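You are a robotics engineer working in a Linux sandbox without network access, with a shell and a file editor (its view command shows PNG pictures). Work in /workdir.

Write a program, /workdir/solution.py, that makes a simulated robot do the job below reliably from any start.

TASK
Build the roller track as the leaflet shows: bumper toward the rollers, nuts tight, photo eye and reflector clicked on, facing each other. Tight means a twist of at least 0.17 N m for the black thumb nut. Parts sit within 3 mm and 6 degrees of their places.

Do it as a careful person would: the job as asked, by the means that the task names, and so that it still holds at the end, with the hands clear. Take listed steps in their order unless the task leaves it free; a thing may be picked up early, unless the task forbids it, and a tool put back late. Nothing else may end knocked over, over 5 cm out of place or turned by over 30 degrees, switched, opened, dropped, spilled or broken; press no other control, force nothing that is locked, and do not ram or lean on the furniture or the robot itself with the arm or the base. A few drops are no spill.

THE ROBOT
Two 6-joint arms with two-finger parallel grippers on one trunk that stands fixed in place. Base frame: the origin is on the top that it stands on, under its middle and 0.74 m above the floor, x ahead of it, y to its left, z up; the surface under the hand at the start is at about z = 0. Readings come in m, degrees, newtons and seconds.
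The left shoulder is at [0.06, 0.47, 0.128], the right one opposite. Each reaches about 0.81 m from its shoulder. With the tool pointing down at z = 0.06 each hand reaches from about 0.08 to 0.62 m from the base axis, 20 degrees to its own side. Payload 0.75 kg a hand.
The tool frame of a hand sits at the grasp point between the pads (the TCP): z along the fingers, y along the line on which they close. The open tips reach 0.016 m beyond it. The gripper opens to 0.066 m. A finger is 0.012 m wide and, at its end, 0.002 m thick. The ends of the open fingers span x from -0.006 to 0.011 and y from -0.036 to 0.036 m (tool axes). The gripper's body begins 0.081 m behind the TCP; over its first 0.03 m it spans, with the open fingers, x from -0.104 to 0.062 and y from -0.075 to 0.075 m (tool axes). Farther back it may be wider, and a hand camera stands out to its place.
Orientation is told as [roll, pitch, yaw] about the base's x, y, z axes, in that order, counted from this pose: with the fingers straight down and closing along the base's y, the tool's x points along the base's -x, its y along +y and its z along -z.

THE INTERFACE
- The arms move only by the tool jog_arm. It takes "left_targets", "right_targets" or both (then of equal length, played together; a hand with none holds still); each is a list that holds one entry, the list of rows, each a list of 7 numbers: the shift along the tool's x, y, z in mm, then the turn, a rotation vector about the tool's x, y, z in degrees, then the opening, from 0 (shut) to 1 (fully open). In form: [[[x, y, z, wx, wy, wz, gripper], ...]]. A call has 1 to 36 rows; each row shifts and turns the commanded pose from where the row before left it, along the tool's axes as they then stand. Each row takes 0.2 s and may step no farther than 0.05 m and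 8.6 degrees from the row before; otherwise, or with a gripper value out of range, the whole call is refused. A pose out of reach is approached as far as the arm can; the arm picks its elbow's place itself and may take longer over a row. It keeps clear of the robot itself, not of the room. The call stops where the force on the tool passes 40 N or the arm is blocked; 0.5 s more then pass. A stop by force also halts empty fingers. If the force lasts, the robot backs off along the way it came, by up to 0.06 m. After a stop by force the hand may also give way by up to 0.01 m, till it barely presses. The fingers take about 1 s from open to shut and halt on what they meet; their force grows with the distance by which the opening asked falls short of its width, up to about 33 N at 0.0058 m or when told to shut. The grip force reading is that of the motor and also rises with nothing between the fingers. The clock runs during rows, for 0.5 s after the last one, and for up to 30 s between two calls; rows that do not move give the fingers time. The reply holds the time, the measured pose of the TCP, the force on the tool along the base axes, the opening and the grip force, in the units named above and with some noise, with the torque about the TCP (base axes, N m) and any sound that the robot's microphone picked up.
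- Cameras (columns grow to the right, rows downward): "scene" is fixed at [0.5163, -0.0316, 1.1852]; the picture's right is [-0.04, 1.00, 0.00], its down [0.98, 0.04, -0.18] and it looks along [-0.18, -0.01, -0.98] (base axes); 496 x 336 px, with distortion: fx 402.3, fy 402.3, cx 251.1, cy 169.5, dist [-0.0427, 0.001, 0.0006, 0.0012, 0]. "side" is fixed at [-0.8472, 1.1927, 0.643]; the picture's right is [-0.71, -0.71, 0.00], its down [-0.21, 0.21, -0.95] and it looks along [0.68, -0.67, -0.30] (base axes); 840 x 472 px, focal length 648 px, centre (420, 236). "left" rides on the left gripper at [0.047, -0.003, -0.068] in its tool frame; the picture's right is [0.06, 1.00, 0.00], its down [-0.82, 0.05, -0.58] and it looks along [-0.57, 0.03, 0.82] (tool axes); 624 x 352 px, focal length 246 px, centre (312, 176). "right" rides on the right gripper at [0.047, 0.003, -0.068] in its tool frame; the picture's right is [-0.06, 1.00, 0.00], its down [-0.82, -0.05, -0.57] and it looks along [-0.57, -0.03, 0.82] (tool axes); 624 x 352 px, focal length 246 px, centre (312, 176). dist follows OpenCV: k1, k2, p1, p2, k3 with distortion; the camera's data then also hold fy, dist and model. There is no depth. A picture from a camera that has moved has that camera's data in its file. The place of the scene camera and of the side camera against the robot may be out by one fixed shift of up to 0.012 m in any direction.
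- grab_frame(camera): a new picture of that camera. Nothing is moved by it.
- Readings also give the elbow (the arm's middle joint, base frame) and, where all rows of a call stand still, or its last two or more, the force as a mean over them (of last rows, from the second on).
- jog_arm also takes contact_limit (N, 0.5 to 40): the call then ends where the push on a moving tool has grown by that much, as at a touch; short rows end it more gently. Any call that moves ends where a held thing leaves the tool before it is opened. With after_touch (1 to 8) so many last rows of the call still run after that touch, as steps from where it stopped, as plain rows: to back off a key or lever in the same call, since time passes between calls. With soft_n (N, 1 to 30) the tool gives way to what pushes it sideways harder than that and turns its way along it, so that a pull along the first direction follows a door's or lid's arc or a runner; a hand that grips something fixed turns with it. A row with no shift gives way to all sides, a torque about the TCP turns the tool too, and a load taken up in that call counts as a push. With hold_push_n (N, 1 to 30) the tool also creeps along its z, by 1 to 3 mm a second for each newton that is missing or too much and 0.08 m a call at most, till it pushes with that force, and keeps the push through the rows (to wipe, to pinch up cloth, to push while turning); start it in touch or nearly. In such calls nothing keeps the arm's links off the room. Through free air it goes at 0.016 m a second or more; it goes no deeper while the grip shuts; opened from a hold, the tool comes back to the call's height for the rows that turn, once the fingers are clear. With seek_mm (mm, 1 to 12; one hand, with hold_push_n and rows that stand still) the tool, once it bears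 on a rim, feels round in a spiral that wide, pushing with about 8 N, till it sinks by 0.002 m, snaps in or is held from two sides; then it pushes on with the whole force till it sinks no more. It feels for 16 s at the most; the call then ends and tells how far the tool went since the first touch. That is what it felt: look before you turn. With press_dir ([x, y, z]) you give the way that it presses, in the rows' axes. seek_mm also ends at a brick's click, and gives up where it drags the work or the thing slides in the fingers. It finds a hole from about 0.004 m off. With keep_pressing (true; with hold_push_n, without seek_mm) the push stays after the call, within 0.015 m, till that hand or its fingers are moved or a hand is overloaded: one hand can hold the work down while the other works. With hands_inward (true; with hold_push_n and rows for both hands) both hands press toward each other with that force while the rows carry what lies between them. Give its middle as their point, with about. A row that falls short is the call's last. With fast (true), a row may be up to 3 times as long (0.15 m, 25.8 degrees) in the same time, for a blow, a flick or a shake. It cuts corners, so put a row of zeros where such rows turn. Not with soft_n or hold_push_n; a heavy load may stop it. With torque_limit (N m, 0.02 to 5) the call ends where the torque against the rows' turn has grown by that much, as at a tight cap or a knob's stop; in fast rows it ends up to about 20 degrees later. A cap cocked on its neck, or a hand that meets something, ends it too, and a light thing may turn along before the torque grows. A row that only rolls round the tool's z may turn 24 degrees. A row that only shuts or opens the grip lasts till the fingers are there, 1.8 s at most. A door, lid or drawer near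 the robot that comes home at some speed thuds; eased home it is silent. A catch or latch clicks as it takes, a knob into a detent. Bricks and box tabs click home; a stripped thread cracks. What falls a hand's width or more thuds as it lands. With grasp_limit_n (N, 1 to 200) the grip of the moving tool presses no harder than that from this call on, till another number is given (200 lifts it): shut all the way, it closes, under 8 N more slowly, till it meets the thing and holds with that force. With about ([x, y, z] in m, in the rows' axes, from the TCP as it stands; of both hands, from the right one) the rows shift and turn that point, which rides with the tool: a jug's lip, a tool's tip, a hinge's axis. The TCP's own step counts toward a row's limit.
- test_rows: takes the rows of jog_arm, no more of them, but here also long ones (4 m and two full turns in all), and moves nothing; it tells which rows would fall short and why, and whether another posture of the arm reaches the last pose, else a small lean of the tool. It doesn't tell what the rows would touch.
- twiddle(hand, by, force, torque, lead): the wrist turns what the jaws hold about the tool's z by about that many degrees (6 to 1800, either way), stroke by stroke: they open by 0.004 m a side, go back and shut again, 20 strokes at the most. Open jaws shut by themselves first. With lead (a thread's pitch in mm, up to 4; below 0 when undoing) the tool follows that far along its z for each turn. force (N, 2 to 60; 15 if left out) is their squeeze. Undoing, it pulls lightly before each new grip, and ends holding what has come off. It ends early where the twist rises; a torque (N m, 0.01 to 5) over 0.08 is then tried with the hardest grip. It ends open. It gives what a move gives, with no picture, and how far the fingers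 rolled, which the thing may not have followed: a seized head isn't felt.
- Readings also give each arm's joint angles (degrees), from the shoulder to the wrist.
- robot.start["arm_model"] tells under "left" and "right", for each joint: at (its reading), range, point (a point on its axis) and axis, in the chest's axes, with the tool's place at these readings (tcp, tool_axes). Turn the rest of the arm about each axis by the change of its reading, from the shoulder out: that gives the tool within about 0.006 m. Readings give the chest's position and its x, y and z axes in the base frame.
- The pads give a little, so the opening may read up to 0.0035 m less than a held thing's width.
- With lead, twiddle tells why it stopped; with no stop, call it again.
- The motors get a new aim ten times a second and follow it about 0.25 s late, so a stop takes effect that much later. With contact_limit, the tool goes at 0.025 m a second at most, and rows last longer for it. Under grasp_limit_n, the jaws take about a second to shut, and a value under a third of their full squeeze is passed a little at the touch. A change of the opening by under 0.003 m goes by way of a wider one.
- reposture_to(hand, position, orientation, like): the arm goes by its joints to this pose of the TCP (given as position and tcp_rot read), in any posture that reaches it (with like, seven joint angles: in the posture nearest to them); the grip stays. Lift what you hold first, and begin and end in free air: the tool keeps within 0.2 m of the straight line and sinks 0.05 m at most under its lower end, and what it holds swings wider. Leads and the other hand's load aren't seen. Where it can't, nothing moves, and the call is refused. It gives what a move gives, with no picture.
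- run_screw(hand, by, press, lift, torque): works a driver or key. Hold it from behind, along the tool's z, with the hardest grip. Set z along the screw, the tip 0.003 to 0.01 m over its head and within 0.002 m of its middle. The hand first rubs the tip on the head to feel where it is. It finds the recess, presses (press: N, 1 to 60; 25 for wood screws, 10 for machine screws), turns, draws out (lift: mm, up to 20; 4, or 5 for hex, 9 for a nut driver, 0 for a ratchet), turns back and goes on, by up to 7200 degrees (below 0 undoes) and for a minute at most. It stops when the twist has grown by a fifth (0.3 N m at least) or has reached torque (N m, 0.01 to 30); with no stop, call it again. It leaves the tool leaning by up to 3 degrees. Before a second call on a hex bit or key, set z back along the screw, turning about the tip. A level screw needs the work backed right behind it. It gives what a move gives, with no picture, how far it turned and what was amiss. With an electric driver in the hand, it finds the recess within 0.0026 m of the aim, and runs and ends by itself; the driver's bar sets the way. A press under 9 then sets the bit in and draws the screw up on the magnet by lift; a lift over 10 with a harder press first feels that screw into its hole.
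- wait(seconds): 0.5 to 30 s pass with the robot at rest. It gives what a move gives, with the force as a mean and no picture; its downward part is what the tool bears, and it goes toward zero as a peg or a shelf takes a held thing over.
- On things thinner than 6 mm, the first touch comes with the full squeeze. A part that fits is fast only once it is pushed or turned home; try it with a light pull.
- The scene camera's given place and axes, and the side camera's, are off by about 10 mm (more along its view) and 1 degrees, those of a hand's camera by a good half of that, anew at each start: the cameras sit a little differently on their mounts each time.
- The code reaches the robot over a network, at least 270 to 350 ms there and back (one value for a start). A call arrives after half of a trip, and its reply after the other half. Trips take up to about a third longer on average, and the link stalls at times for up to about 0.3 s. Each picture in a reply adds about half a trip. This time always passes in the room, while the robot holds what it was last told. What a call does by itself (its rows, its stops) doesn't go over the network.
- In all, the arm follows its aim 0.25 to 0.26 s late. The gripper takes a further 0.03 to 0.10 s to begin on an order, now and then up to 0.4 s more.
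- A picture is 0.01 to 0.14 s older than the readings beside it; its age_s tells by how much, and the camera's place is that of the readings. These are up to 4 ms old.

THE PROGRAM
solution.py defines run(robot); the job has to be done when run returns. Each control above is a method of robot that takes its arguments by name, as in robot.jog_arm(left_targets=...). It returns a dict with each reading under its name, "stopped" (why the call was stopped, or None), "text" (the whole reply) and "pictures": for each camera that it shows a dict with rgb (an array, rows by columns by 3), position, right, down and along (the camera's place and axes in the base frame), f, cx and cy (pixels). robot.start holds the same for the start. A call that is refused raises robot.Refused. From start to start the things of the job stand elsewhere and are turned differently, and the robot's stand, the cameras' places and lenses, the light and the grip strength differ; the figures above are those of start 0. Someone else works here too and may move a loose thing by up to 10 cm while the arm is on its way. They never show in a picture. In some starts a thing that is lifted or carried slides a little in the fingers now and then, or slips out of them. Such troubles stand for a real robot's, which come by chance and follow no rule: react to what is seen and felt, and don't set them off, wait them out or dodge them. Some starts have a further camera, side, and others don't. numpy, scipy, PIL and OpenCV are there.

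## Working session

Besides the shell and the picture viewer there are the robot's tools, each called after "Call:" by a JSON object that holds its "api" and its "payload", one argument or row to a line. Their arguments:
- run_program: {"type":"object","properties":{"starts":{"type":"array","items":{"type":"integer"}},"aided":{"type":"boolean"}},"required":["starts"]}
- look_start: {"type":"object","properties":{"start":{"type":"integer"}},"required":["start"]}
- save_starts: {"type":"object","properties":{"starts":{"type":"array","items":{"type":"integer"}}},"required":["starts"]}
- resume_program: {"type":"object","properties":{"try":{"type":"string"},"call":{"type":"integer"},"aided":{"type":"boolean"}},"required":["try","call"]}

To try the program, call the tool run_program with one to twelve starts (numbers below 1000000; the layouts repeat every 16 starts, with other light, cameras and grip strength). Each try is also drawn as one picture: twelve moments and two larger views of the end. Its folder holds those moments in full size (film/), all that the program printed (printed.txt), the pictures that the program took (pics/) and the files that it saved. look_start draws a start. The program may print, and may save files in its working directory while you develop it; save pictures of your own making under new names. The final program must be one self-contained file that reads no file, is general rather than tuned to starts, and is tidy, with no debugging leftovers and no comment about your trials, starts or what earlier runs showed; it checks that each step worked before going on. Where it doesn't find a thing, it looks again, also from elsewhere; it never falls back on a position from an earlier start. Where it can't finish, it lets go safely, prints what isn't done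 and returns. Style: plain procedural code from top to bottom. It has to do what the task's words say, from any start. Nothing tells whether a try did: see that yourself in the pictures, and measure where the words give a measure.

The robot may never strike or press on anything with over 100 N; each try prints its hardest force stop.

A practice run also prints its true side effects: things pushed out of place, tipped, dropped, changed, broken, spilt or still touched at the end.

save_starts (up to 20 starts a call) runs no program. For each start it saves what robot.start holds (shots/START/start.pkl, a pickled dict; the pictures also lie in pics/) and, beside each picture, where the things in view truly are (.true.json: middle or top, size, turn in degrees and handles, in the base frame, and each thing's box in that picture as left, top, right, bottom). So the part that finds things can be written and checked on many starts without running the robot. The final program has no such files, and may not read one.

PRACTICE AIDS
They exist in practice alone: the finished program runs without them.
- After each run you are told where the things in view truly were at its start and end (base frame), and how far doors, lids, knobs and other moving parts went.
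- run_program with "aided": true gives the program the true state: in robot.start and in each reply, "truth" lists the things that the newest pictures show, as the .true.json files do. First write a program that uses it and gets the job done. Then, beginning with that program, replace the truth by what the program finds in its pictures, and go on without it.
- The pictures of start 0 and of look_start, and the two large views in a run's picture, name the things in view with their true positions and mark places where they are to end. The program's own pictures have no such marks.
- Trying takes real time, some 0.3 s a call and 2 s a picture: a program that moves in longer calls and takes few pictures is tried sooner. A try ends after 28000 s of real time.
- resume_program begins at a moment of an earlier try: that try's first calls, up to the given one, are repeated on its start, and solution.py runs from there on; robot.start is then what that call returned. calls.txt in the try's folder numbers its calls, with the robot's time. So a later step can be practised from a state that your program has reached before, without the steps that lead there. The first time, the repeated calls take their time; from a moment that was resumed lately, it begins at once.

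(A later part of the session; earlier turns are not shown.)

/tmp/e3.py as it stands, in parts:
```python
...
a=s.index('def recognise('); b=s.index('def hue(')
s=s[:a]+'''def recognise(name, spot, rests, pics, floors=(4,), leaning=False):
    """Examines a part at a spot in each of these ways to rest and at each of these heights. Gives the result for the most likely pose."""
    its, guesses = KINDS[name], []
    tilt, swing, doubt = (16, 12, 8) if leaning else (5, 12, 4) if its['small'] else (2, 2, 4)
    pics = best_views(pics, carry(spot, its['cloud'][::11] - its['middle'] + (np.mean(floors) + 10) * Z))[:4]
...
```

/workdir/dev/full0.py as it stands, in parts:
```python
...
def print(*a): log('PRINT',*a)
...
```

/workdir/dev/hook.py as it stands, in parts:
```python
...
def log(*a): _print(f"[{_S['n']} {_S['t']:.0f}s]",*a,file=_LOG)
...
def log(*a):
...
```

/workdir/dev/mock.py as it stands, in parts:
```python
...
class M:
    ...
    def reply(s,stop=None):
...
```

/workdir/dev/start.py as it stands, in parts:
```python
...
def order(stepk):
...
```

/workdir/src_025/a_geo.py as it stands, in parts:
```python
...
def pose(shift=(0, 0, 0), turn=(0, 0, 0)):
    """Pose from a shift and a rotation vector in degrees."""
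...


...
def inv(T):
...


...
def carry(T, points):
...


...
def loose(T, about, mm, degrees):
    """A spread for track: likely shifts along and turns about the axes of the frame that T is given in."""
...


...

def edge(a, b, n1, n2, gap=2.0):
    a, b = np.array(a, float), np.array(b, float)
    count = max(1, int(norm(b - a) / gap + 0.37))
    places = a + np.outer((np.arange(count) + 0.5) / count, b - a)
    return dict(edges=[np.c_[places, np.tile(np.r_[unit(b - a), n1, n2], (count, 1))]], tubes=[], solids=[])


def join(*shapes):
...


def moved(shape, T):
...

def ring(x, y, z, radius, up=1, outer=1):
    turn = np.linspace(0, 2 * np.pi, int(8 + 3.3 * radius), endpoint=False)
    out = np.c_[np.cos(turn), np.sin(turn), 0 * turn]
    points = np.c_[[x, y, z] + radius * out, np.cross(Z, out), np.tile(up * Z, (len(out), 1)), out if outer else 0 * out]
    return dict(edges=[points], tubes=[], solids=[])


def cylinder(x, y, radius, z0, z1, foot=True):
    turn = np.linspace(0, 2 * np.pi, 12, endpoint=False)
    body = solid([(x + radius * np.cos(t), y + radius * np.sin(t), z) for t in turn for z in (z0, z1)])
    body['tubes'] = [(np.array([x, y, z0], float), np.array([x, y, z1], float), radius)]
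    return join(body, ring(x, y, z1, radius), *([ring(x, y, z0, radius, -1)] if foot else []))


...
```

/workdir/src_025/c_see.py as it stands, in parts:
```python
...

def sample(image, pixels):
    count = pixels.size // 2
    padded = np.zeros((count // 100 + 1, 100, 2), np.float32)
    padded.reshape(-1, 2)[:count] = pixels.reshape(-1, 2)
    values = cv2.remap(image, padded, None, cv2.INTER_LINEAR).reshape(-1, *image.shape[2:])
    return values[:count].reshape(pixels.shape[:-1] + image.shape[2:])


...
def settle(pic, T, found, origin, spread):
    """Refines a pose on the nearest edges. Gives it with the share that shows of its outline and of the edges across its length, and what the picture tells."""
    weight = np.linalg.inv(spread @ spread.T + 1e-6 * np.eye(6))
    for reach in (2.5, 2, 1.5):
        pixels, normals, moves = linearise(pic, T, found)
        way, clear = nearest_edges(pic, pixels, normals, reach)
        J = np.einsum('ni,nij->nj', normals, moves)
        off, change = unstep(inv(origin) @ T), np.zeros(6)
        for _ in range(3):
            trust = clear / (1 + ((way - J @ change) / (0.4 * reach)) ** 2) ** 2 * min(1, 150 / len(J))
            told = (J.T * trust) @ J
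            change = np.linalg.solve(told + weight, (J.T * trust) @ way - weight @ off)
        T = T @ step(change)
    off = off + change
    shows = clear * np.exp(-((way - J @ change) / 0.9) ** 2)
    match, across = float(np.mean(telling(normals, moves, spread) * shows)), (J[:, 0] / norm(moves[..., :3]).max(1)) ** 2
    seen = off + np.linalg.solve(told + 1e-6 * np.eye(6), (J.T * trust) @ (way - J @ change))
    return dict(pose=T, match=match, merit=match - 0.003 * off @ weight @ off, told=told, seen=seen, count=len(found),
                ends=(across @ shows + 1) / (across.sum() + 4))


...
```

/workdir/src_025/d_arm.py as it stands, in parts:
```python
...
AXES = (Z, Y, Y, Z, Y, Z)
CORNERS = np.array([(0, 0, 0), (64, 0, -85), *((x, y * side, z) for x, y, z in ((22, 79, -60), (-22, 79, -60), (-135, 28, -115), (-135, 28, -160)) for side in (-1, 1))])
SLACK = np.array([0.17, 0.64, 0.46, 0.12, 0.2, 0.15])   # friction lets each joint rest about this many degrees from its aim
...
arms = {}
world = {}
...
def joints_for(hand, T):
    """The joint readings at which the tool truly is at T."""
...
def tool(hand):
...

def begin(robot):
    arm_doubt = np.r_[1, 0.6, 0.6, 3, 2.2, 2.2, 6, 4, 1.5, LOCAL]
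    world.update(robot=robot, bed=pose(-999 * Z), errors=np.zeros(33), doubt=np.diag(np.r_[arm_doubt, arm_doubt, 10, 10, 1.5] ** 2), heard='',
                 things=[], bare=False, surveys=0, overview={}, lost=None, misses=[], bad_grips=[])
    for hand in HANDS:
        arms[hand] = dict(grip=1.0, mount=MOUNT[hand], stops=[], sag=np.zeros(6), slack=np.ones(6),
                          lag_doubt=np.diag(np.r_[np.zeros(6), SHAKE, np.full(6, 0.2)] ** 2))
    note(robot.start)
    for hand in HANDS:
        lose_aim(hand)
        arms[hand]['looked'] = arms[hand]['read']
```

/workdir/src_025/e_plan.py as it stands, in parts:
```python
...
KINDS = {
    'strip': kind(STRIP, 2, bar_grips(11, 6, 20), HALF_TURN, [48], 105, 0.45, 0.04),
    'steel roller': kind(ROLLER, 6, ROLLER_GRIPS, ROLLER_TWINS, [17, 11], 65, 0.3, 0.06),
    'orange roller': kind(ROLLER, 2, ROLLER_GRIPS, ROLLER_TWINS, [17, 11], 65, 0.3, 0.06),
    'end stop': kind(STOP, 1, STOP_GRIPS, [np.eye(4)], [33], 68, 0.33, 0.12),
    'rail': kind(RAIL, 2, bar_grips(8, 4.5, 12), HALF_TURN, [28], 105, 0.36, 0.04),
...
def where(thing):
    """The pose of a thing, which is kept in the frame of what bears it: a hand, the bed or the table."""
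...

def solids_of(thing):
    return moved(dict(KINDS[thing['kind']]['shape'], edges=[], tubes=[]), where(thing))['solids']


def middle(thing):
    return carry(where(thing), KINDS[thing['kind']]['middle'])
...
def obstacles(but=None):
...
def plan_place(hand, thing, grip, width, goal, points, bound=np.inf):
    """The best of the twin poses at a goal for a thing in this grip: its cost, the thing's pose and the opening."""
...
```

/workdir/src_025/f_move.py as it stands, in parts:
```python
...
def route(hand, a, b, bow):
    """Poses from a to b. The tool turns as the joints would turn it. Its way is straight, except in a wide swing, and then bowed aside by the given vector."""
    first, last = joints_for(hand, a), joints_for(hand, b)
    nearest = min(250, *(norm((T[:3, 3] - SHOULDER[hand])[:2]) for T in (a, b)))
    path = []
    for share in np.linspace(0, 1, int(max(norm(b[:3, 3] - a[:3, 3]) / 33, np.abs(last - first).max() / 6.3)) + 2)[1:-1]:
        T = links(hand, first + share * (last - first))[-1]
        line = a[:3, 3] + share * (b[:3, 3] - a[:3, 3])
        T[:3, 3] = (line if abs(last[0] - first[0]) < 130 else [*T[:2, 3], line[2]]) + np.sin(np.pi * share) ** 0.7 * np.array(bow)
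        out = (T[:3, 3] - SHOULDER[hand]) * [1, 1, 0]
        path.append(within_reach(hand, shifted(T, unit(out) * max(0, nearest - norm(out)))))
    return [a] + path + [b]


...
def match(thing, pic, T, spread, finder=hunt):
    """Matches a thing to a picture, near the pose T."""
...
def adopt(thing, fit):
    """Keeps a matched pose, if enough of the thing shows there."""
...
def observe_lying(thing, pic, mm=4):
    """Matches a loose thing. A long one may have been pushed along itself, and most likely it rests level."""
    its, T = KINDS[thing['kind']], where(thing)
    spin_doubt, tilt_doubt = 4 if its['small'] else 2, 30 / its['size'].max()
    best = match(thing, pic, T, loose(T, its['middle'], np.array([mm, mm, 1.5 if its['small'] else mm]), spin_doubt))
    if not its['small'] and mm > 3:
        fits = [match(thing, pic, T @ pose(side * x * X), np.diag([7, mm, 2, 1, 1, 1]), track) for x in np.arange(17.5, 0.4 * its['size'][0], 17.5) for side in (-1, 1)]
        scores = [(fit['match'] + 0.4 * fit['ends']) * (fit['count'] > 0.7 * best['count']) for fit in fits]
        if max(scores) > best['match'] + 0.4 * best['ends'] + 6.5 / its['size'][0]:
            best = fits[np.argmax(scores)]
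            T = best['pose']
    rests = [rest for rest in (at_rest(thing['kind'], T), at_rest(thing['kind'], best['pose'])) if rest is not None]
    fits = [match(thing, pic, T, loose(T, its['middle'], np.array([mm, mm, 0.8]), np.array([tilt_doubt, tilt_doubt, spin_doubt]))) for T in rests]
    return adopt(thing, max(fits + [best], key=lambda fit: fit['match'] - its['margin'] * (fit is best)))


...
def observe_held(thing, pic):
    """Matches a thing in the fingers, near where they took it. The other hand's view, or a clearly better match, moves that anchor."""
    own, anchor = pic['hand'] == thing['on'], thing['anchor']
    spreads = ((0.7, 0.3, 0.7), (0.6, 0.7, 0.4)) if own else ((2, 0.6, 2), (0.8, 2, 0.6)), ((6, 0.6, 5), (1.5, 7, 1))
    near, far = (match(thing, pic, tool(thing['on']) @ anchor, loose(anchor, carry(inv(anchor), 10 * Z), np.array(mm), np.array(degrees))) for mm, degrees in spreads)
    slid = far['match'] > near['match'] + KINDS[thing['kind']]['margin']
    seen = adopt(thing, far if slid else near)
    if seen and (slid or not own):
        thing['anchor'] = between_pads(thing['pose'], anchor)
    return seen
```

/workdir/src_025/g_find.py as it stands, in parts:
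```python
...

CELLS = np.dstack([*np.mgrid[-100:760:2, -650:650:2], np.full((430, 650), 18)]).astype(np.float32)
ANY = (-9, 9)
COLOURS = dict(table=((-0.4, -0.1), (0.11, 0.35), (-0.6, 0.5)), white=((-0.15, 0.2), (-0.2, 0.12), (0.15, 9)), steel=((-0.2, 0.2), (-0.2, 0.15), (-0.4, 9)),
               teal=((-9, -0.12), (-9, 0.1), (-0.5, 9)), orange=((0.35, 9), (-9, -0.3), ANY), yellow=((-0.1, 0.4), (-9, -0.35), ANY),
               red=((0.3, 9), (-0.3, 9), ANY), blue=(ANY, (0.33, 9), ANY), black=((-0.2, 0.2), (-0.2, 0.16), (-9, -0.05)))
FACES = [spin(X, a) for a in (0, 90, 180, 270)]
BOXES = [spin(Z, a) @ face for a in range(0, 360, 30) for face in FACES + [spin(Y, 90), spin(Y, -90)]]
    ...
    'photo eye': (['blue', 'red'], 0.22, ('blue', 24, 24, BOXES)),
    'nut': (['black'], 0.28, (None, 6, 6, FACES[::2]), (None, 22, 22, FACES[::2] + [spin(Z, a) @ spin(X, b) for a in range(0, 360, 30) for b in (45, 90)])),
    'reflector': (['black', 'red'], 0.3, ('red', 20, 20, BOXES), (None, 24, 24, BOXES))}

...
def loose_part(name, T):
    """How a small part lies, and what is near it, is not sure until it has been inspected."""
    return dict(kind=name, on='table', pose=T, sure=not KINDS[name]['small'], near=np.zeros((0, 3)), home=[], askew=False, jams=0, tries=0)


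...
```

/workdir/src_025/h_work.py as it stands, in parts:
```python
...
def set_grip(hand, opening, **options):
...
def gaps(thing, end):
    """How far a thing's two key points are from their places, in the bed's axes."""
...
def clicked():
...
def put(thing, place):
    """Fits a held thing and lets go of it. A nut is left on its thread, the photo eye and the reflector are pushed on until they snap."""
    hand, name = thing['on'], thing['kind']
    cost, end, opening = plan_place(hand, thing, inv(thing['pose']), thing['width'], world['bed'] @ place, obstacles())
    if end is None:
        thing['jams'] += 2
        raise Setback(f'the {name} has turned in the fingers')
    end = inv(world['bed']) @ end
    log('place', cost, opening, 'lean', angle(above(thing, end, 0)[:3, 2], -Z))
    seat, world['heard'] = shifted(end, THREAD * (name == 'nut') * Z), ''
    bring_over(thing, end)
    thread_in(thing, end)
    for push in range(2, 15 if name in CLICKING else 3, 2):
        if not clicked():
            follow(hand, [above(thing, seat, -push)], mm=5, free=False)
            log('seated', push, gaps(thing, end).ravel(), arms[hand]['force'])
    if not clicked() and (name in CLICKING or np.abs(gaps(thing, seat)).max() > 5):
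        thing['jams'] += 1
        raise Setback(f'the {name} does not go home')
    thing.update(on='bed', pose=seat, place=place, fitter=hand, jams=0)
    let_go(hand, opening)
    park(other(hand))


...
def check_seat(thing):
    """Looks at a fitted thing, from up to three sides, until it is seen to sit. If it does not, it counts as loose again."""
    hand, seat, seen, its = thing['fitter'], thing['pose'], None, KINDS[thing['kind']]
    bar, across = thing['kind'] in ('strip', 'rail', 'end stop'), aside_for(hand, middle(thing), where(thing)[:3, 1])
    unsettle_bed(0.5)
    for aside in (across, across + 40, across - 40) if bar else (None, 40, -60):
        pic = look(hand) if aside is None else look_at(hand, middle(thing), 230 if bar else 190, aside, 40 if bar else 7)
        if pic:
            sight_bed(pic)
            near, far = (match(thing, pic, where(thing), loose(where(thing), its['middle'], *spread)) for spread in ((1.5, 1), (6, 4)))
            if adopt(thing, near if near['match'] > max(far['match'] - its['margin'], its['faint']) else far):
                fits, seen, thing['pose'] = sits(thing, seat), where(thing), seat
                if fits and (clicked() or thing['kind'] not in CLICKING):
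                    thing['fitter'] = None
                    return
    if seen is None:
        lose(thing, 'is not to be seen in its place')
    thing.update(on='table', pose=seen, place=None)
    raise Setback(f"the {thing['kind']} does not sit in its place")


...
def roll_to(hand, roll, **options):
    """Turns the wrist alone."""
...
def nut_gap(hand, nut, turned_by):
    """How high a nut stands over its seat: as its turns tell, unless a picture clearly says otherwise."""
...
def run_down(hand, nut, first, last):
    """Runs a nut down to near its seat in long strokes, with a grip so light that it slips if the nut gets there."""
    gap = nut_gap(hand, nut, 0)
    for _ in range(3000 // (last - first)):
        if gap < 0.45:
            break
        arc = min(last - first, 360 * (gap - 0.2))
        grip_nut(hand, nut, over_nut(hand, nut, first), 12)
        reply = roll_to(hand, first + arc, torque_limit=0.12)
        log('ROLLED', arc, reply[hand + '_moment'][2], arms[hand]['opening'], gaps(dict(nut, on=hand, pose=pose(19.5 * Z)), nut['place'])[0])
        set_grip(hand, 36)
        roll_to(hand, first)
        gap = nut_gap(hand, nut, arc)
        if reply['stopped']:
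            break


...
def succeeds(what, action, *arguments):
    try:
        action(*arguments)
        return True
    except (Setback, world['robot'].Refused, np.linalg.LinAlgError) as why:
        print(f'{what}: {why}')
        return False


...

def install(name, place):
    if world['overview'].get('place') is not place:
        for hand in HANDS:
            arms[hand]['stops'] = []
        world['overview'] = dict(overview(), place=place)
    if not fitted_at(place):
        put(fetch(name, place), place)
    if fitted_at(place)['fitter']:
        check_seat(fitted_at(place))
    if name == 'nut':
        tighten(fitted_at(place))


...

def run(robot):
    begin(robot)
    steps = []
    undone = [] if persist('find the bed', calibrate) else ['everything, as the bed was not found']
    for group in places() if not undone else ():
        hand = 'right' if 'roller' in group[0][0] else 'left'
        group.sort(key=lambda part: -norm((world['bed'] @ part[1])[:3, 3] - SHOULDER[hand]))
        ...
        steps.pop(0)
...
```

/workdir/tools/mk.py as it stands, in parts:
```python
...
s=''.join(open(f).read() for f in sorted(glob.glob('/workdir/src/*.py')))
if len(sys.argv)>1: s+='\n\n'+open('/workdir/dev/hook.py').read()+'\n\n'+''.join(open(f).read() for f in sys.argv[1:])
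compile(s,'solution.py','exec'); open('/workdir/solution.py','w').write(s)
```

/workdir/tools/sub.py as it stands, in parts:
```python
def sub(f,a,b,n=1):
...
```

```bash
cd /workdir && f(){ echo "=== $1"; awk -F'[[ ]' -v a=$2 -v b=$3 '$2>=a && $2<=b' runs/025_start$1/log.txt | grep -v "${4:- p[0-9]* }" | cut -c1-${5:-190} | sed 's/\([0-9]\.[0-9][0-9]\)[0-9]*/\1/g'; }; f 113 345 405; f 116 385 410 "xxx" 330; f 118 545 570; f 115 605 640
```

```text
=== 113
[345 756s] PLAN rail left 0.69 False False [396.97 420.23  13.67] lean 3.36 x 3.19
[347 759s] hold 0.0 30 [-0.73 -1.16  1.22] 
[348 762s]   hold_at 0 [ 0.4 -0.2  0.1]
[349 763s] at grip [ 0.25 -0.2   0.72 -0.06  0.1   0.16]
[350 764s] closed 13.0 14
[351 766s] place 1.70 30 lean 0.10 
[355 772s]   hold_at 0 [-0.1  0.4  0.8]
[355 772s] hover ['left'] [-0.01  0.43 32.79 -0.01  0.29 33.45] 
[357 775s] down 28 [ 0.16 -0.68 28.83  0.16 -2.63 28.29] 
[359 783s] wiggled 28 [ 0.29 -3.89 32.59  0.26 -3.02 29.11] 
[364 794s]   hold_at 1 [-0.1  0.4 -1.7]
[364 794s] hover ['left', 'right'] [-0.03  0.04 30.56 -0.03  0.4  30.28] 
[367 796s] down 28 [ 4.12 -0.81 28.26  4.12 -1.56 28.55] 
[370 805s] wiggled 28 [ 3.23 -2.13 28.33  3.23 -2.87 28.63] 
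[377 813s]   hold_at 4 [-0.5  0.3 -0.2]
[377 813s] hover ['left', 'right'] [-0.41  0.48 31.78 -0.41  0.2  31.86] 
[380 815s] down 28 [ 0.89 -0.27 28.46  0.88 -1.89 28.6 ] 
[383 824s] wiggled 28 [ 1.25 -3.2  28.51  1.25 -4.14 28.78] 
[384 826s] PRINT fit the rail: the rail does not go in
[385 829s] PLAN rail left 0.69 False False [281.18  73.57 126.12] lean 0.61 x 3.19
[385 829s] place 1.77 30 lean 2.01 
[394 855s]   hold_at 2 [-0.1  0.6 -0.1]
[394 855s] hover ['left', 'right'] [ 0.11 -0.14 31.56  0.11  0.57 31.9 ] 
[397 857s] down 28 [ 0.58 -0.45 19.53  0.58  0.07 19.57] 
[398 860s] seated 2 [ 1.33 -0.    1.14  1.33  0.31  1.41] [ 2.1 -1.1 13.4] 
[403 875s] result [-0.33 -0.7   2.33 -0.33 -0.36  2.69] [ 9.62 -0.11 -0.09] 
[403 875s] CHECKPOINT 14
[403 875s] ===== fit the nut cpu 70
=== 116
[386 858s] PLAN rail left 1.05 False False [230.47 383.58   5.97] lean 2.50 x 3.19
[388 861s]   p115 RAIL m0.93 n197 [-1.38 -0.63 -0.01 -0.13  0.21 -0.05] sd [1.9 1.5 1.  7.3 0.6 0.1] 0.0s
[388 861s]   p115 RAIL m0.93 n199 [-2.57 -0.85 -0.04  0.    0.01 -0.06] sd [2.1 1.5 1.4 7.3 0.6 0.1] 0.0s
[388 861s]   p115 RAIL m0.92 n199 [-1.32 -0.24  0.    0.    0.01 -0.01] sd [2.1 1.5 1.3 7.2 0.6 0.1] 0.0s
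[388 861s] hold 0.0 30 [-2.58 -0.82 -0.01] 
[389 864s]   hold_at 0 [-0.9  0.5 -0.8]
[390 865s] at grip [-0.01  0.15 -0.15 -0.01  0.18  0.3 ]
[391 867s] closed 12.9 14
[392 869s] place 1.32 30 lean 0.27 
[394 875s]   p116 BED m0.45 n396 [ 0.52  0.34  0.28  0.09 -0.03 -0.07] sd [0.8 0.7 0.8 0.5 0.6 0.5] 0.0s
[394 875s]   p116 RAIL m0.35 n169 [-0.22  0.16 -0.29 -0.05  0.5   0.28] sd [ 6.7  5.   2.1 24.6  1.8  0.1] 0.0s
[394 875s]   p116 RAIL m0.43 n173 [ 0.36  0.05 -3.57 -0.02 -1.15  0.35] sd [ 6.4  4.5  1.8 22.1  1.7  0.1] 0.2s
[396 878s]   p117 BED m0.51 n320 [-0.33 -0.35  0.31  0.13  0.03 -0.03] sd [0.4 0.4 0.6 0.4 0.3 0.2] 0.0s
[396 878s]   p117 RAIL m0.29 n172 [-0.04 -0.07  0.06 -0.03  0.16  0.88] sd [11.8 11.1  4.1 54.9  1.8  0.1] 0.0s
[396 878s]   p117 RAIL m0.72 n119 [  3.27   0.06   3.29  -0.01 -15.46   1.53] sd [100.   19.8   6.6  97.8   0.7   0.1] 0.1s
[399 882s]   > jog_arm {} F [-2.6, 7.6, -3.5] M [-0.21, -0.14, -0.08] open 0.01 33.0 left hand out of reach, approached as far as the arm can: row 1 (row 1: the arm is stretched; short by 0.00 m and 0.0 degrees)
[399 882s]   hold_at 3 [ -6.1  11.8 -12. ]
[399 882s] PRINT fit the rail: the left arm does not get there
[400 885s] PLAN rail left 0.84 False False [189.18 -18.75 126.56] lean 3.31 x 3.19
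[400 885s] place 2.30 30 lean 16.89 
[403 897s]   p118 BED m0.49 n453 [ 0.47 -1.    0.16  0.04 -0.   -0.07] sd [0.3 0.2 0.3 0.3 0.3 0.1] 0.0s
[403 897s]   p118 RAIL m0.40 n126 [-0.11  0.06 -0.37  0.02  0.77 -0.16] sd [100.   19.9   8.1  97.7   1.6   0.1] 0.0s
[403 897s]   p118 RAIL m0.83 n135 [ 1.7   0.04 -0.85 -0.04  5.31 -0.01] sd [1.9 1.8 0.9 8.6 0.6 0.1] 0.1s
[405 899s]   p119 BED m0.50 n414 [-0.19  0.24  0.18 -0.02 -0.   -0.05] sd [0.3 0.2 0.3 0.3 0.2 0.1] 0.0s
[405 899s]   p119 RAIL m0.81 n130 [ 0.02 -0.04  0.51  0.03 -0.09  0.01] sd [100.   19.9   7.7  97.7   0.6   0.1] 0.0s
[405 899s]   p119 RAIL m0.81 n130 [-0.04 -0.06  0.81  0.02 -0.16  0.  ] sd [100.   19.9   7.7  97.7   0.6   0.1] 0.1s
[407 902s]   hold_at 2 [ 0.3 -0.4  0.9]
[407 902s] hover ['left'] [ 0.36 -0.01 32.53  0.36  0.32 32.92] 
[409 904s]   p120 BED m0.48 n313 [ 0.28 -0.25 -0.01 -0.05  0.   -0.03] sd [0.3 0.2 0.2 0.4 0.3 0.2] 0.0s
[409 904s]   p120 RAIL m0.82 n128 [ 0.05 -0.01  0.43  0.01 -0.27  0.08] sd [100.   19.9   7.8  97.7   0.6   0.1] 0.0s
[409 904s]   p120 RAIL m0.83 n127 [ 0.03 -0.03  0.65 -0.01 -0.48  0.07] sd [100.   19.9   7.8  97.7   0.6   0.1] 0.1s
[409 904s] down 28 [ 1.59 -0.25 28.54  1.59 -0.42 26.85] 
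=== 118
[551 1131s]   hold_at 6 [1.2 0.7 2.2]
[554 1136s] HARD 0.01 [0.   0.07 0.43] 21.4 [19.4 21.2  1.3] [ 0.42  0.61 -0.32] 
[556 1137s] NUT 0 [-0.15 -0.2   0.28] 
[566 1149s]   hold_at 8 [-0.5 -0.7 -0.4]
[566 1149s] PRINT fit the nut: the right hand does not come to its place
[568 1153s] STROKES right -150 150
[570 1157s] NUT 0.0 [0.23 0.35 0.21] 
=== 115
[606 1321s] CHECKPOINT 16
[606 1321s] ===== fit the nut cpu 102
[608 1327s] PLAN nut right 1.48 False False [ 480.73 -162.8     6.4 ] lean 29.99 x -1.56e-15
[610 1333s] hold 0.16 33.2 [-0.66  0.03 -0.03] 
[611 1336s]   hold_at 0 [-0.3  0.2 -0.7]
[612 1337s] at grip [-1.5  -0.43  0.69  0.2  -0.3   0.03]
[613 1339s] closed 21.4 23.2
[614 1341s] place 0.89 39.2 lean 29.80 
[620 1349s]   hold_at 2 [0.1 0.6 1.3]
[620 1349s] hover ['right'] [-0.55  0.08 21.29 -0.55  0.08 21.29] 
[622 1351s] down 16 [-0.88  1.78 12.94 -0.88  1.78 12.94] 
[623 1353s] seated 2 [-2.91  1.89 13.08 -2.91  1.89 13.08] [ 5.8  6.8 11. ] 
[623 1353s] PRINT fit the nut: the nut does not go home
[624 1355s] PLAN nut right 1.09 False False [379.31 100.28 123.58] lean 30.95 x -1.56e-15
[624 1355s] place 0.81 39.2 lean 30.78 
[633 1369s]   hold_at 3 [ 0.4 -0.1  0.9]
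[633 1369s] hover ['right', 'left'] [ 0.13  0.45 20.9   0.13  0.45 20.9 ] 
[636 1370s] down 16 [-1.54  1.79 15.39 -1.54  1.79 15.39] 
[639 1379s] wiggled 16 [-0.12 -0.71  9.35 -0.12 -0.71  9.35] 
[640 1382s] seated 2 [-1.14 -1.02  5.41 -1.14 -1.02  5.41] [12.5 18.7 -0.4] 
```

```bash
cd /workdir && cat > /tmp/e6.py <<'EOF'
exec(open('tools/sub.py').read())
sub('src/h_work.py',"""            if adopt(thing, near if near['match'] > max(far['match'] - its['margin'], its['faint']) else far):
""","""            if adopt(thing, near if near['match'] > max(far['match'] - its['margin'] - 0.2 * clicked(), its['faint']) else far):
""")
sub('src/h_work.py',"""        reply = roll_to(hand, first + arc, torque_limit=0.12)
        log('ROLLED', arc, reply[hand + '_moment'][2], arms[hand]['opening'], gaps(dict(nut, on=hand, pose=pose(19.5 * Z)), nut['place'])[0])
        set_grip(hand, 36)
        roll_to(hand, first)
        gap = nut_gap(hand, nut, arc)
        if reply['stopped']:
            break
""","""        stopped = roll_to(hand, first + arc, torque_limit=0.12)['stopped']
        arc = joints_for(hand, tool(hand))[5] - first
        log('ROLLED', arc, stopped, arms[hand]['opening'], gaps(dict(nut, on=hand, pose=pose(19.5 * Z)), nut['place'])[0])
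        set_grip(hand, 36)
        roll_to(hand, first)
        gap = nut_gap(hand, nut, arc)
        if stopped and gap < 1.5:
            break
""")
sub('src/h_work.py',"except (Setback, world['robot'].Refused, np.linalg.LinAlgError) as why:","except (Setback, world['robot'].Refused, ValueError, cv2.error) as why:")
sub('tools/mk.py',"if len(sys.argv)>1: s+=","if len(sys.argv)==1: s=''.join(l for l in s.splitlines(True) if not l.lstrip().startswith('log('))\nif len(sys.argv)>1: s+=")
EOF
python /tmp/e6.py; grep -h "torque_limit" runs/025_start*/log.txt runs/024_start*/log.txt | cut -c1-260 | sed 's/F \[.*\] open/open/' | head -30; grep -c ROLLED runs/025_start*/log.txt; python -c "import numpy as np; print(issubclass(np.linalg.LinAlgError,ValueError), np.__version__)"
```

```text
[433 986s]   > jog_arm {'torque_limit': 0.12} open 0.0095 0.1 stopped in row 4 (right hand): the held thing left the tool; the commanded pose is now the measured one
[777 1678s]   > jog_arm {'torque_limit': 0.12} open 0.0185 9.6 stopped in row 5 (left hand): the torque grew by the amount asked; the commanded pose is now the measured one
[487 1134s]   > jog_arm {'torque_limit': 0.12} open 0.0197 10.6 stopped in row 5 (right hand): the torque grew by the amount asked; the commanded pose is now the measured one
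[503 1066s]   > jog_arm {'torque_limit': 0.12} open 0.0044 0.1 stopped in row 7 (right hand): the held thing left the tool; the commanded pose is now the measured one
runs/025_start110/log.txt:28
runs/025_start111/log.txt:28
runs/025_start112/log.txt:29
runs/025_start113/log.txt:28
runs/025_start114/log.txt:23
runs/025_start115/log.txt:24
runs/025_start116/log.txt:28
runs/025_start117/log.txt:25
runs/025_start118/log.txt:28
runs/025_start120/log.txt:28
True 2.3.5
```

```bash
cd /workdir && python tools/mk.py && grep -n "log(" solution.py; wc solution.py; awk 'length>160' solution.py | wc -l; python - <<'EOF'
import ast,re
src=open('/workdir/solution.py').read(); tree=ast.parse(src)
names=[n.name for n in tree.body if isinstance(n,(ast.FunctionDef,ast.ClassDef))]+[t.id for n in tree.body if isinstance(n,ast.Assign) for tt in n.targets for t in ast.walk(tt) if isinstance(t,ast.Name)]
loads=[n.id for n in ast.walk(tree) if isinstance(n,ast.Name) and isinstance(n.ctx,ast.Load)]
print('unused globals',[n for n in names if n not in loads])
print('dups',{n for n in names if names.count(n)>1})
for f in tree.body:
    if isinstance(f,ast.FunctionDef):
        st={n.id for n in ast.walk(f) if isinstance(n,ast.Name) and isinstance(n.ctx,ast.Store)}|{a.arg for a in f.args.args}
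        ld={n.id for n in ast.walk(f) if isinstance(n,ast.Name) and isinstance(n.ctx,ast.Load)}
        u=st-ld-{'_'}
        if u: print(f.name,u)
print('no doc:',[f.name for f in tree.body if isinstance(f,ast.FunctionDef) and not ast.get_docstring(f) and len(f.body)>3])
import builtins
stores={n.id for n in ast.walk(tree) if isinstance(n,ast.Name) and isinstance(n.ctx,ast.Store)}|{a.arg for n in ast.walk(tree) if isinstance(n,ast.arguments) for a in n.args+[n.vararg,n.kwarg] if a}
print('undefined',{n for n in loads if n not in names and n not in stores and not hasattr(builtins,n)})
EOF
grep -n "#" solution.py | cut -c1-170; sed -n 283,312p src/g_find.py
```

```text
1251:    red, green, blue = np.log(cv2.GaussianBlur(pic['rgb'], (0, 0), 0.6).astype(np.float32) + 8).transpose(2, 0, 1)
  2173  14883 109514 solution.py
3
unused globals ['solids_of', 'run']
dups set()
put {'cost'}
no doc: ['edge', 'ring', 'cylinder', 'strip_shape', 'sample', 'begin', 'install', 'run']
undefined {'np', 'functools', 'Rotation', 'itertools', 'cv2', 'ConvexHull'}
18:# ---------------------------------------------------------------- poses
93:# ---------------------------------------------------------------- shapes
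94:# A shape holds points on its edges (place, tangent and the normals of the two faces that meet there),
95:# tubes, whose outline depends on the view, and convex solids, which hide what lies behind them.
231:# ---------------------------------------------------------------- matching shapes to pictures
460:# ---------------------------------------------------------------- the arms and what is known of them
468:SLACK = np.array([0.17, 0.64, 0.46, 0.12, 0.2, 0.15])   # friction lets each joint rest about this many degrees from its aim
469:SHAKE = np.array([0.1, 0.17, 0.2, 0.14, 0.19, 0.17])    # and each move ends about this far off
470:LOCAL = np.array([0.4, 0.4, 0.4, 0.12, 0.12, 0.12])     # what offsets of the joints leave unexplained
471:ERRORS = dict(left=slice(0, 15), right=slice(15, 30))   # of each arm: six joint offsets, a shift of its base, a local error
722:# ---------------------------------------------------------------- the parts, and how to hold them
1003:# ---------------------------------------------------------------- getting about and looking
1130:# ---------------------------------------------------------------- finding things
1139:# Of each part: its colours, the least score that counts as a find, and then what it may look like from above:
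1140:# colour (None for dark), length, width, ways to rest.
1564:    if name == 'reflector':   # its top may glare from straight above, so its sides have to show too
1706:# ---------------------------------------------------------------- taking, handing over and putting down
1853:# ---------------------------------------------------------------- fitting
2001:# ---------------------------------------------------------------- tightening
2003:THREAD = 6.0   # a nut starts on its thread this far above its seat, and sinks 1 mm a turn
2107:# ---------------------------------------------------------------- the job
        line = np.where(suits('steel', tint * [1, 1, 0, 0]) > 0.5, tint[..., 2], -9)[:, 14:-14].max(1)
        votes.extend(((line - np.maximum(tint[:, :16, 2].min(1), tint[:, -16:, 2].min(1))) / 0.3).clip(0, 1))
    return np.mean(votes)


def on_shine(pic, T, spread):
    """Draws a steel roller's pose onto the bright line that runs down its middle, and narrows the spread to suit."""
    across, xs, ways, tint = cuts(pic, T)
    shine = np.maximum(0, tint[..., 2] - tint[..., 2].max(1, keepdims=True) + 0.2) ** 2
    shown = (tint[..., 3].min(1) > 0) & (np.ptp(tint[..., 2], axis=1) > 0.3) & (shine[:, [0, -1]].max(1) == 0)
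    if shown.sum() < 8:
        return T, spread
    halves = np.array_split(np.c_[xs[:, 0], (shine * ways).sum(1) / shine.sum(1)][shown], 2)
    xs, ways = np.array([np.median(half, axis=0) for half in halves]).T
    J = np.array([np.r_[across, np.radians(np.cross(x * X, across))] for x in xs])
    told = J.T @ np.linalg.inv([[1.7, 1.5], [1.5, 1.7]])
    doubt = np.linalg.inv(np.linalg.inv(spread @ spread.T) + told @ J)
    return T @ step(doubt @ told @ ways), np.linalg.cholesky(doubt)


def socket_bonus(name, T, pics):
    """Less than 1 if the end of a part that should have the socket looks plainer than its other end."""
    roughness = []
    for z, side in ((0, -1), (KINDS[name]['size'][2], 1)):
        face = carry(T, np.c_[np.mgrid[-5:6, -8:9].reshape(2, -1).T, np.full(187, z)])
        shown = [tints(pic, face) for pic in pics if side * unit(pic['pose'][:3, 3] - face[93]) @ T[:3, 2] > 0.2]
        roughness.append(np.mean([np.std(tint[:, 2]) for tint in shown if tint[:, 3].min() > 0] or [0.16]))
    return np.clip(0.85 + 1.5 * (roughness[0] - roughness[1]), 0.6, 1)
```

```bash
cd /workdir && cat > /tmp/e7.py <<'EOF'
exec(open('tools/sub.py').read())
sub('src/e_plan.py',"""def solids_of(thing):
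    return moved(dict(KINDS[thing['kind']]['shape'], edges=[], tubes=[]), where(thing))['solids']


""","")
sub('src/h_work.py',"    cost, end, opening = plan_place(hand, thing, inv(thing['pose']), thing['width'], world['bed'] @ place, obstacles())","    _, end, opening = plan_place(hand, thing, inv(thing['pose']), thing['width'], world['bed'] @ place, obstacles())")
sub('src/h_work.py',"log('place', cost, opening,","log('place', _, opening,")
sub('src/a_geo.py',"def edge(a, b, n1, n2, gap=2.0):\n",'def edge(a, b, n1, n2, gap=2.0):\n    """A straight edge from a to b, between faces with these normals."""\n')
sub('src/a_geo.py',"def ring(x, y, z, radius, up=1, outer=1):\n",'def ring(x, y, z, radius, up=1, outer=1):\n    """A level circular edge: the outer rim of a face that looks up or down, or a circle within that face."""\n')
sub('src/a_geo.py',"def cylinder(x, y, radius, z0, z1, foot=True):\n",'def cylinder(x, y, radius, z0, z1, foot=True):\n    """An upright cylinder, with or without an edge at its foot."""\n')
sub('src/c_see.py',"def sample(image, pixels):\n",'def sample(image, pixels):\n    """The values of an image at these places between its pixels."""\n')
sub('src/d_arm.py',"def begin(robot):\n",'def begin(robot):\n    """Sets up what is known at the start. The doubt covers the errors of both arms and the place and turn of the bed."""\n')
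sub('src/h_work.py',"def install(name, place):\n",'def install(name, place):\n    """Fits one part and checks it. After a setback it goes on from where things stand."""\n')
sub('src/h_work.py',"def run(robot):\n",'def run(robot):\n    """Follows the leaflet\'s steps in order. Within a step, the places far from the fitting hand come first."""\n')
sub('src/g_find.py','''    """How a small part lies, and what is near it, is not sure until it has been inspected."""
''','''    """The record of a part on the table. How a small one lies, and what is near it, is not sure until it has been inspected.

    Home holds the pose that it was taken from. Tries counts the grips that missed it, and jams the fittings that failed.
    """
''')
sub('src/g_find.py',"CELLS = np.dstack(","# The cells of a plan view of the table, and for each colour its ranges of redness, blueness and brightness.\nCELLS = np.dstack(")
sub('src/d_arm.py',"CORNERS = np.array([(0, 0, 0), (64, 0, -85), *((x, y * side, z) for x, y, z in ((22, 79, -60), (-22, 79, -60), (-135, 28, -115), (-135, 28, -160)) for side in (-1, 1))])",
"CORNERS = np.array([(x, y * side, z) for side in (-1, 1)   # the outermost points of a hand\n                    for x, y, z in ((0, 0, 0), (64, 0, -85), (22, 79, -60), (-22, 79, -60), (-135, 28, -115), (-135, 28, -160))])")
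EOF
python /tmp/e7.py; python tools/mk.py; awk 'length>152{print FILENAME":"FNR": "length}' src/*.py; grep -n "TRAY = " src/*.py; python tools/smoke.py; timeout 200 python dev/mock.py 104 | cut -c1-200
```

```text
src/c_see.py:186: 160
src/d_arm.py:66: 154
src/d_arm.py:132: 155
src/e_plan.py:244: 154
src/f_move.py:6: 159
src/f_move.py:103: 168
src/f_move.py:122: 166
src/g_find.py:8: 156
src/g_find.py:22: 156
src/g_find.py:394: 155
src/h_work.py:144: 176
src/b_shapes.py:48:TRAY = 8
The roller track is built.
104 cpu 48 sim 1289 str:l0.5/2/0 str:l0.1/2/0 ste:r0.3/0/30 ste:r0.4/15/21 ste:r0.9/1/30 ste:r0.2/1/0 ste:r1.0/15/15 ste:r3.7/33/33 ora:r0.2/0/0 ora:r0.9/16/21 end:l3.4H/31/30 W1 rai:l1.1/3/0 rai:l0.7smoke ok
```

```bash
cd /workdir && cat > /tmp/e8.py <<'EOF'
exec(open('tools/sub.py').read())
sub('src/b_shapes.py',"TRAY = 8\n","TRAY = 8   # the height of a tray's top\n")
sub('src/c_see.py','"""Refines a pose on the nearest edges. Gives it with the share that shows of its outline and of the edges across its length, and what the picture tells."""',
'"""Refines a pose on the nearest edges.\n\n    Gives it with the share that shows of its outline and of the edges across its length, and with what the picture tells.\n    """')
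sub('src/f_move.py','"""Poses from a to b. The tool turns as the joints would turn it. Its way is straight, except in a wide swing, and then bowed aside by the given vector."""',
'"""Poses from a to b. The tool turns as the joints would turn it.\n\n    Its way is straight, except in a wide swing, and is bowed aside by the given vector.\n    """')
sub('src/f_move.py',"""        fits = [match(thing, pic, T @ pose(side * x * X), np.diag([7, mm, 2, 1, 1, 1]), track) for x in np.arange(17.5, 0.4 * its['size'][0], 17.5) for side in (-1, 1)]
""","""        fits = [match(thing, pic, T @ pose(side * x * X), np.diag([7, mm, 2, 1, 1, 1]), track)
                for x in np.arange(17.5, 0.4 * its['size'][0], 17.5) for side in (-1, 1)]
""")
sub('src/f_move.py',"""    near, far = (match(thing, pic, tool(thing['on']) @ anchor, loose(anchor, carry(inv(anchor), 10 * Z), np.array(mm), np.array(degrees))) for mm, degrees in spreads)
""","""    near, far = (match(thing, pic, tool(thing['on']) @ anchor, loose(anchor, carry(inv(anchor), 10 * Z), np.array(mm), np.array(degrees)))
                 for mm, degrees in spreads)
""")
sub('src/g_find.py',"""COLOURS = dict(table=((-0.4, -0.1), (0.11, 0.35), (-0.6, 0.5)), white=((-0.15, 0.2), (-0.2, 0.12), (0.15, 9)), steel=((-0.2, 0.2), (-0.2, 0.15), (-0.4, 9)),
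               teal=((-9, -0.12), (-9, 0.1), (-0.5, 9)), orange=((0.35, 9), (-9, -0.3), ANY), yellow=((-0.1, 0.4), (-9, -0.35), ANY),
""","""COLOURS = dict(table=((-0.4, -0.1), (0.11, 0.35), (-0.6, 0.5)), white=((-0.15, 0.2), (-0.2, 0.12), (0.15, 9)),
               steel=((-0.2, 0.2), (-0.2, 0.15), (-0.4, 9)), teal=((-9, -0.12), (-9, 0.1), (-0.5, 9)),
               orange=((0.35, 9), (-9, -0.3), ANY), yellow=((-0.1, 0.4), (-9, -0.35), ANY),
""")
sub('src/g_find.py',"""    'nut': (['black'], 0.28, (None, 6, 6, FACES[::2]), (None, 22, 22,""","""    'nut': (['black'], 0.28, (None, 6, 6, FACES[::2]),
            (None, 22, 22,""")
EOF
python /tmp/e8.py; python tools/mk.py dev/full.py && python tools/smoke.py; rm -rf src_026; cp -r src src_026; rm -rf runs/02[0-2]_start*/pics
```

```text
smoke ok
```

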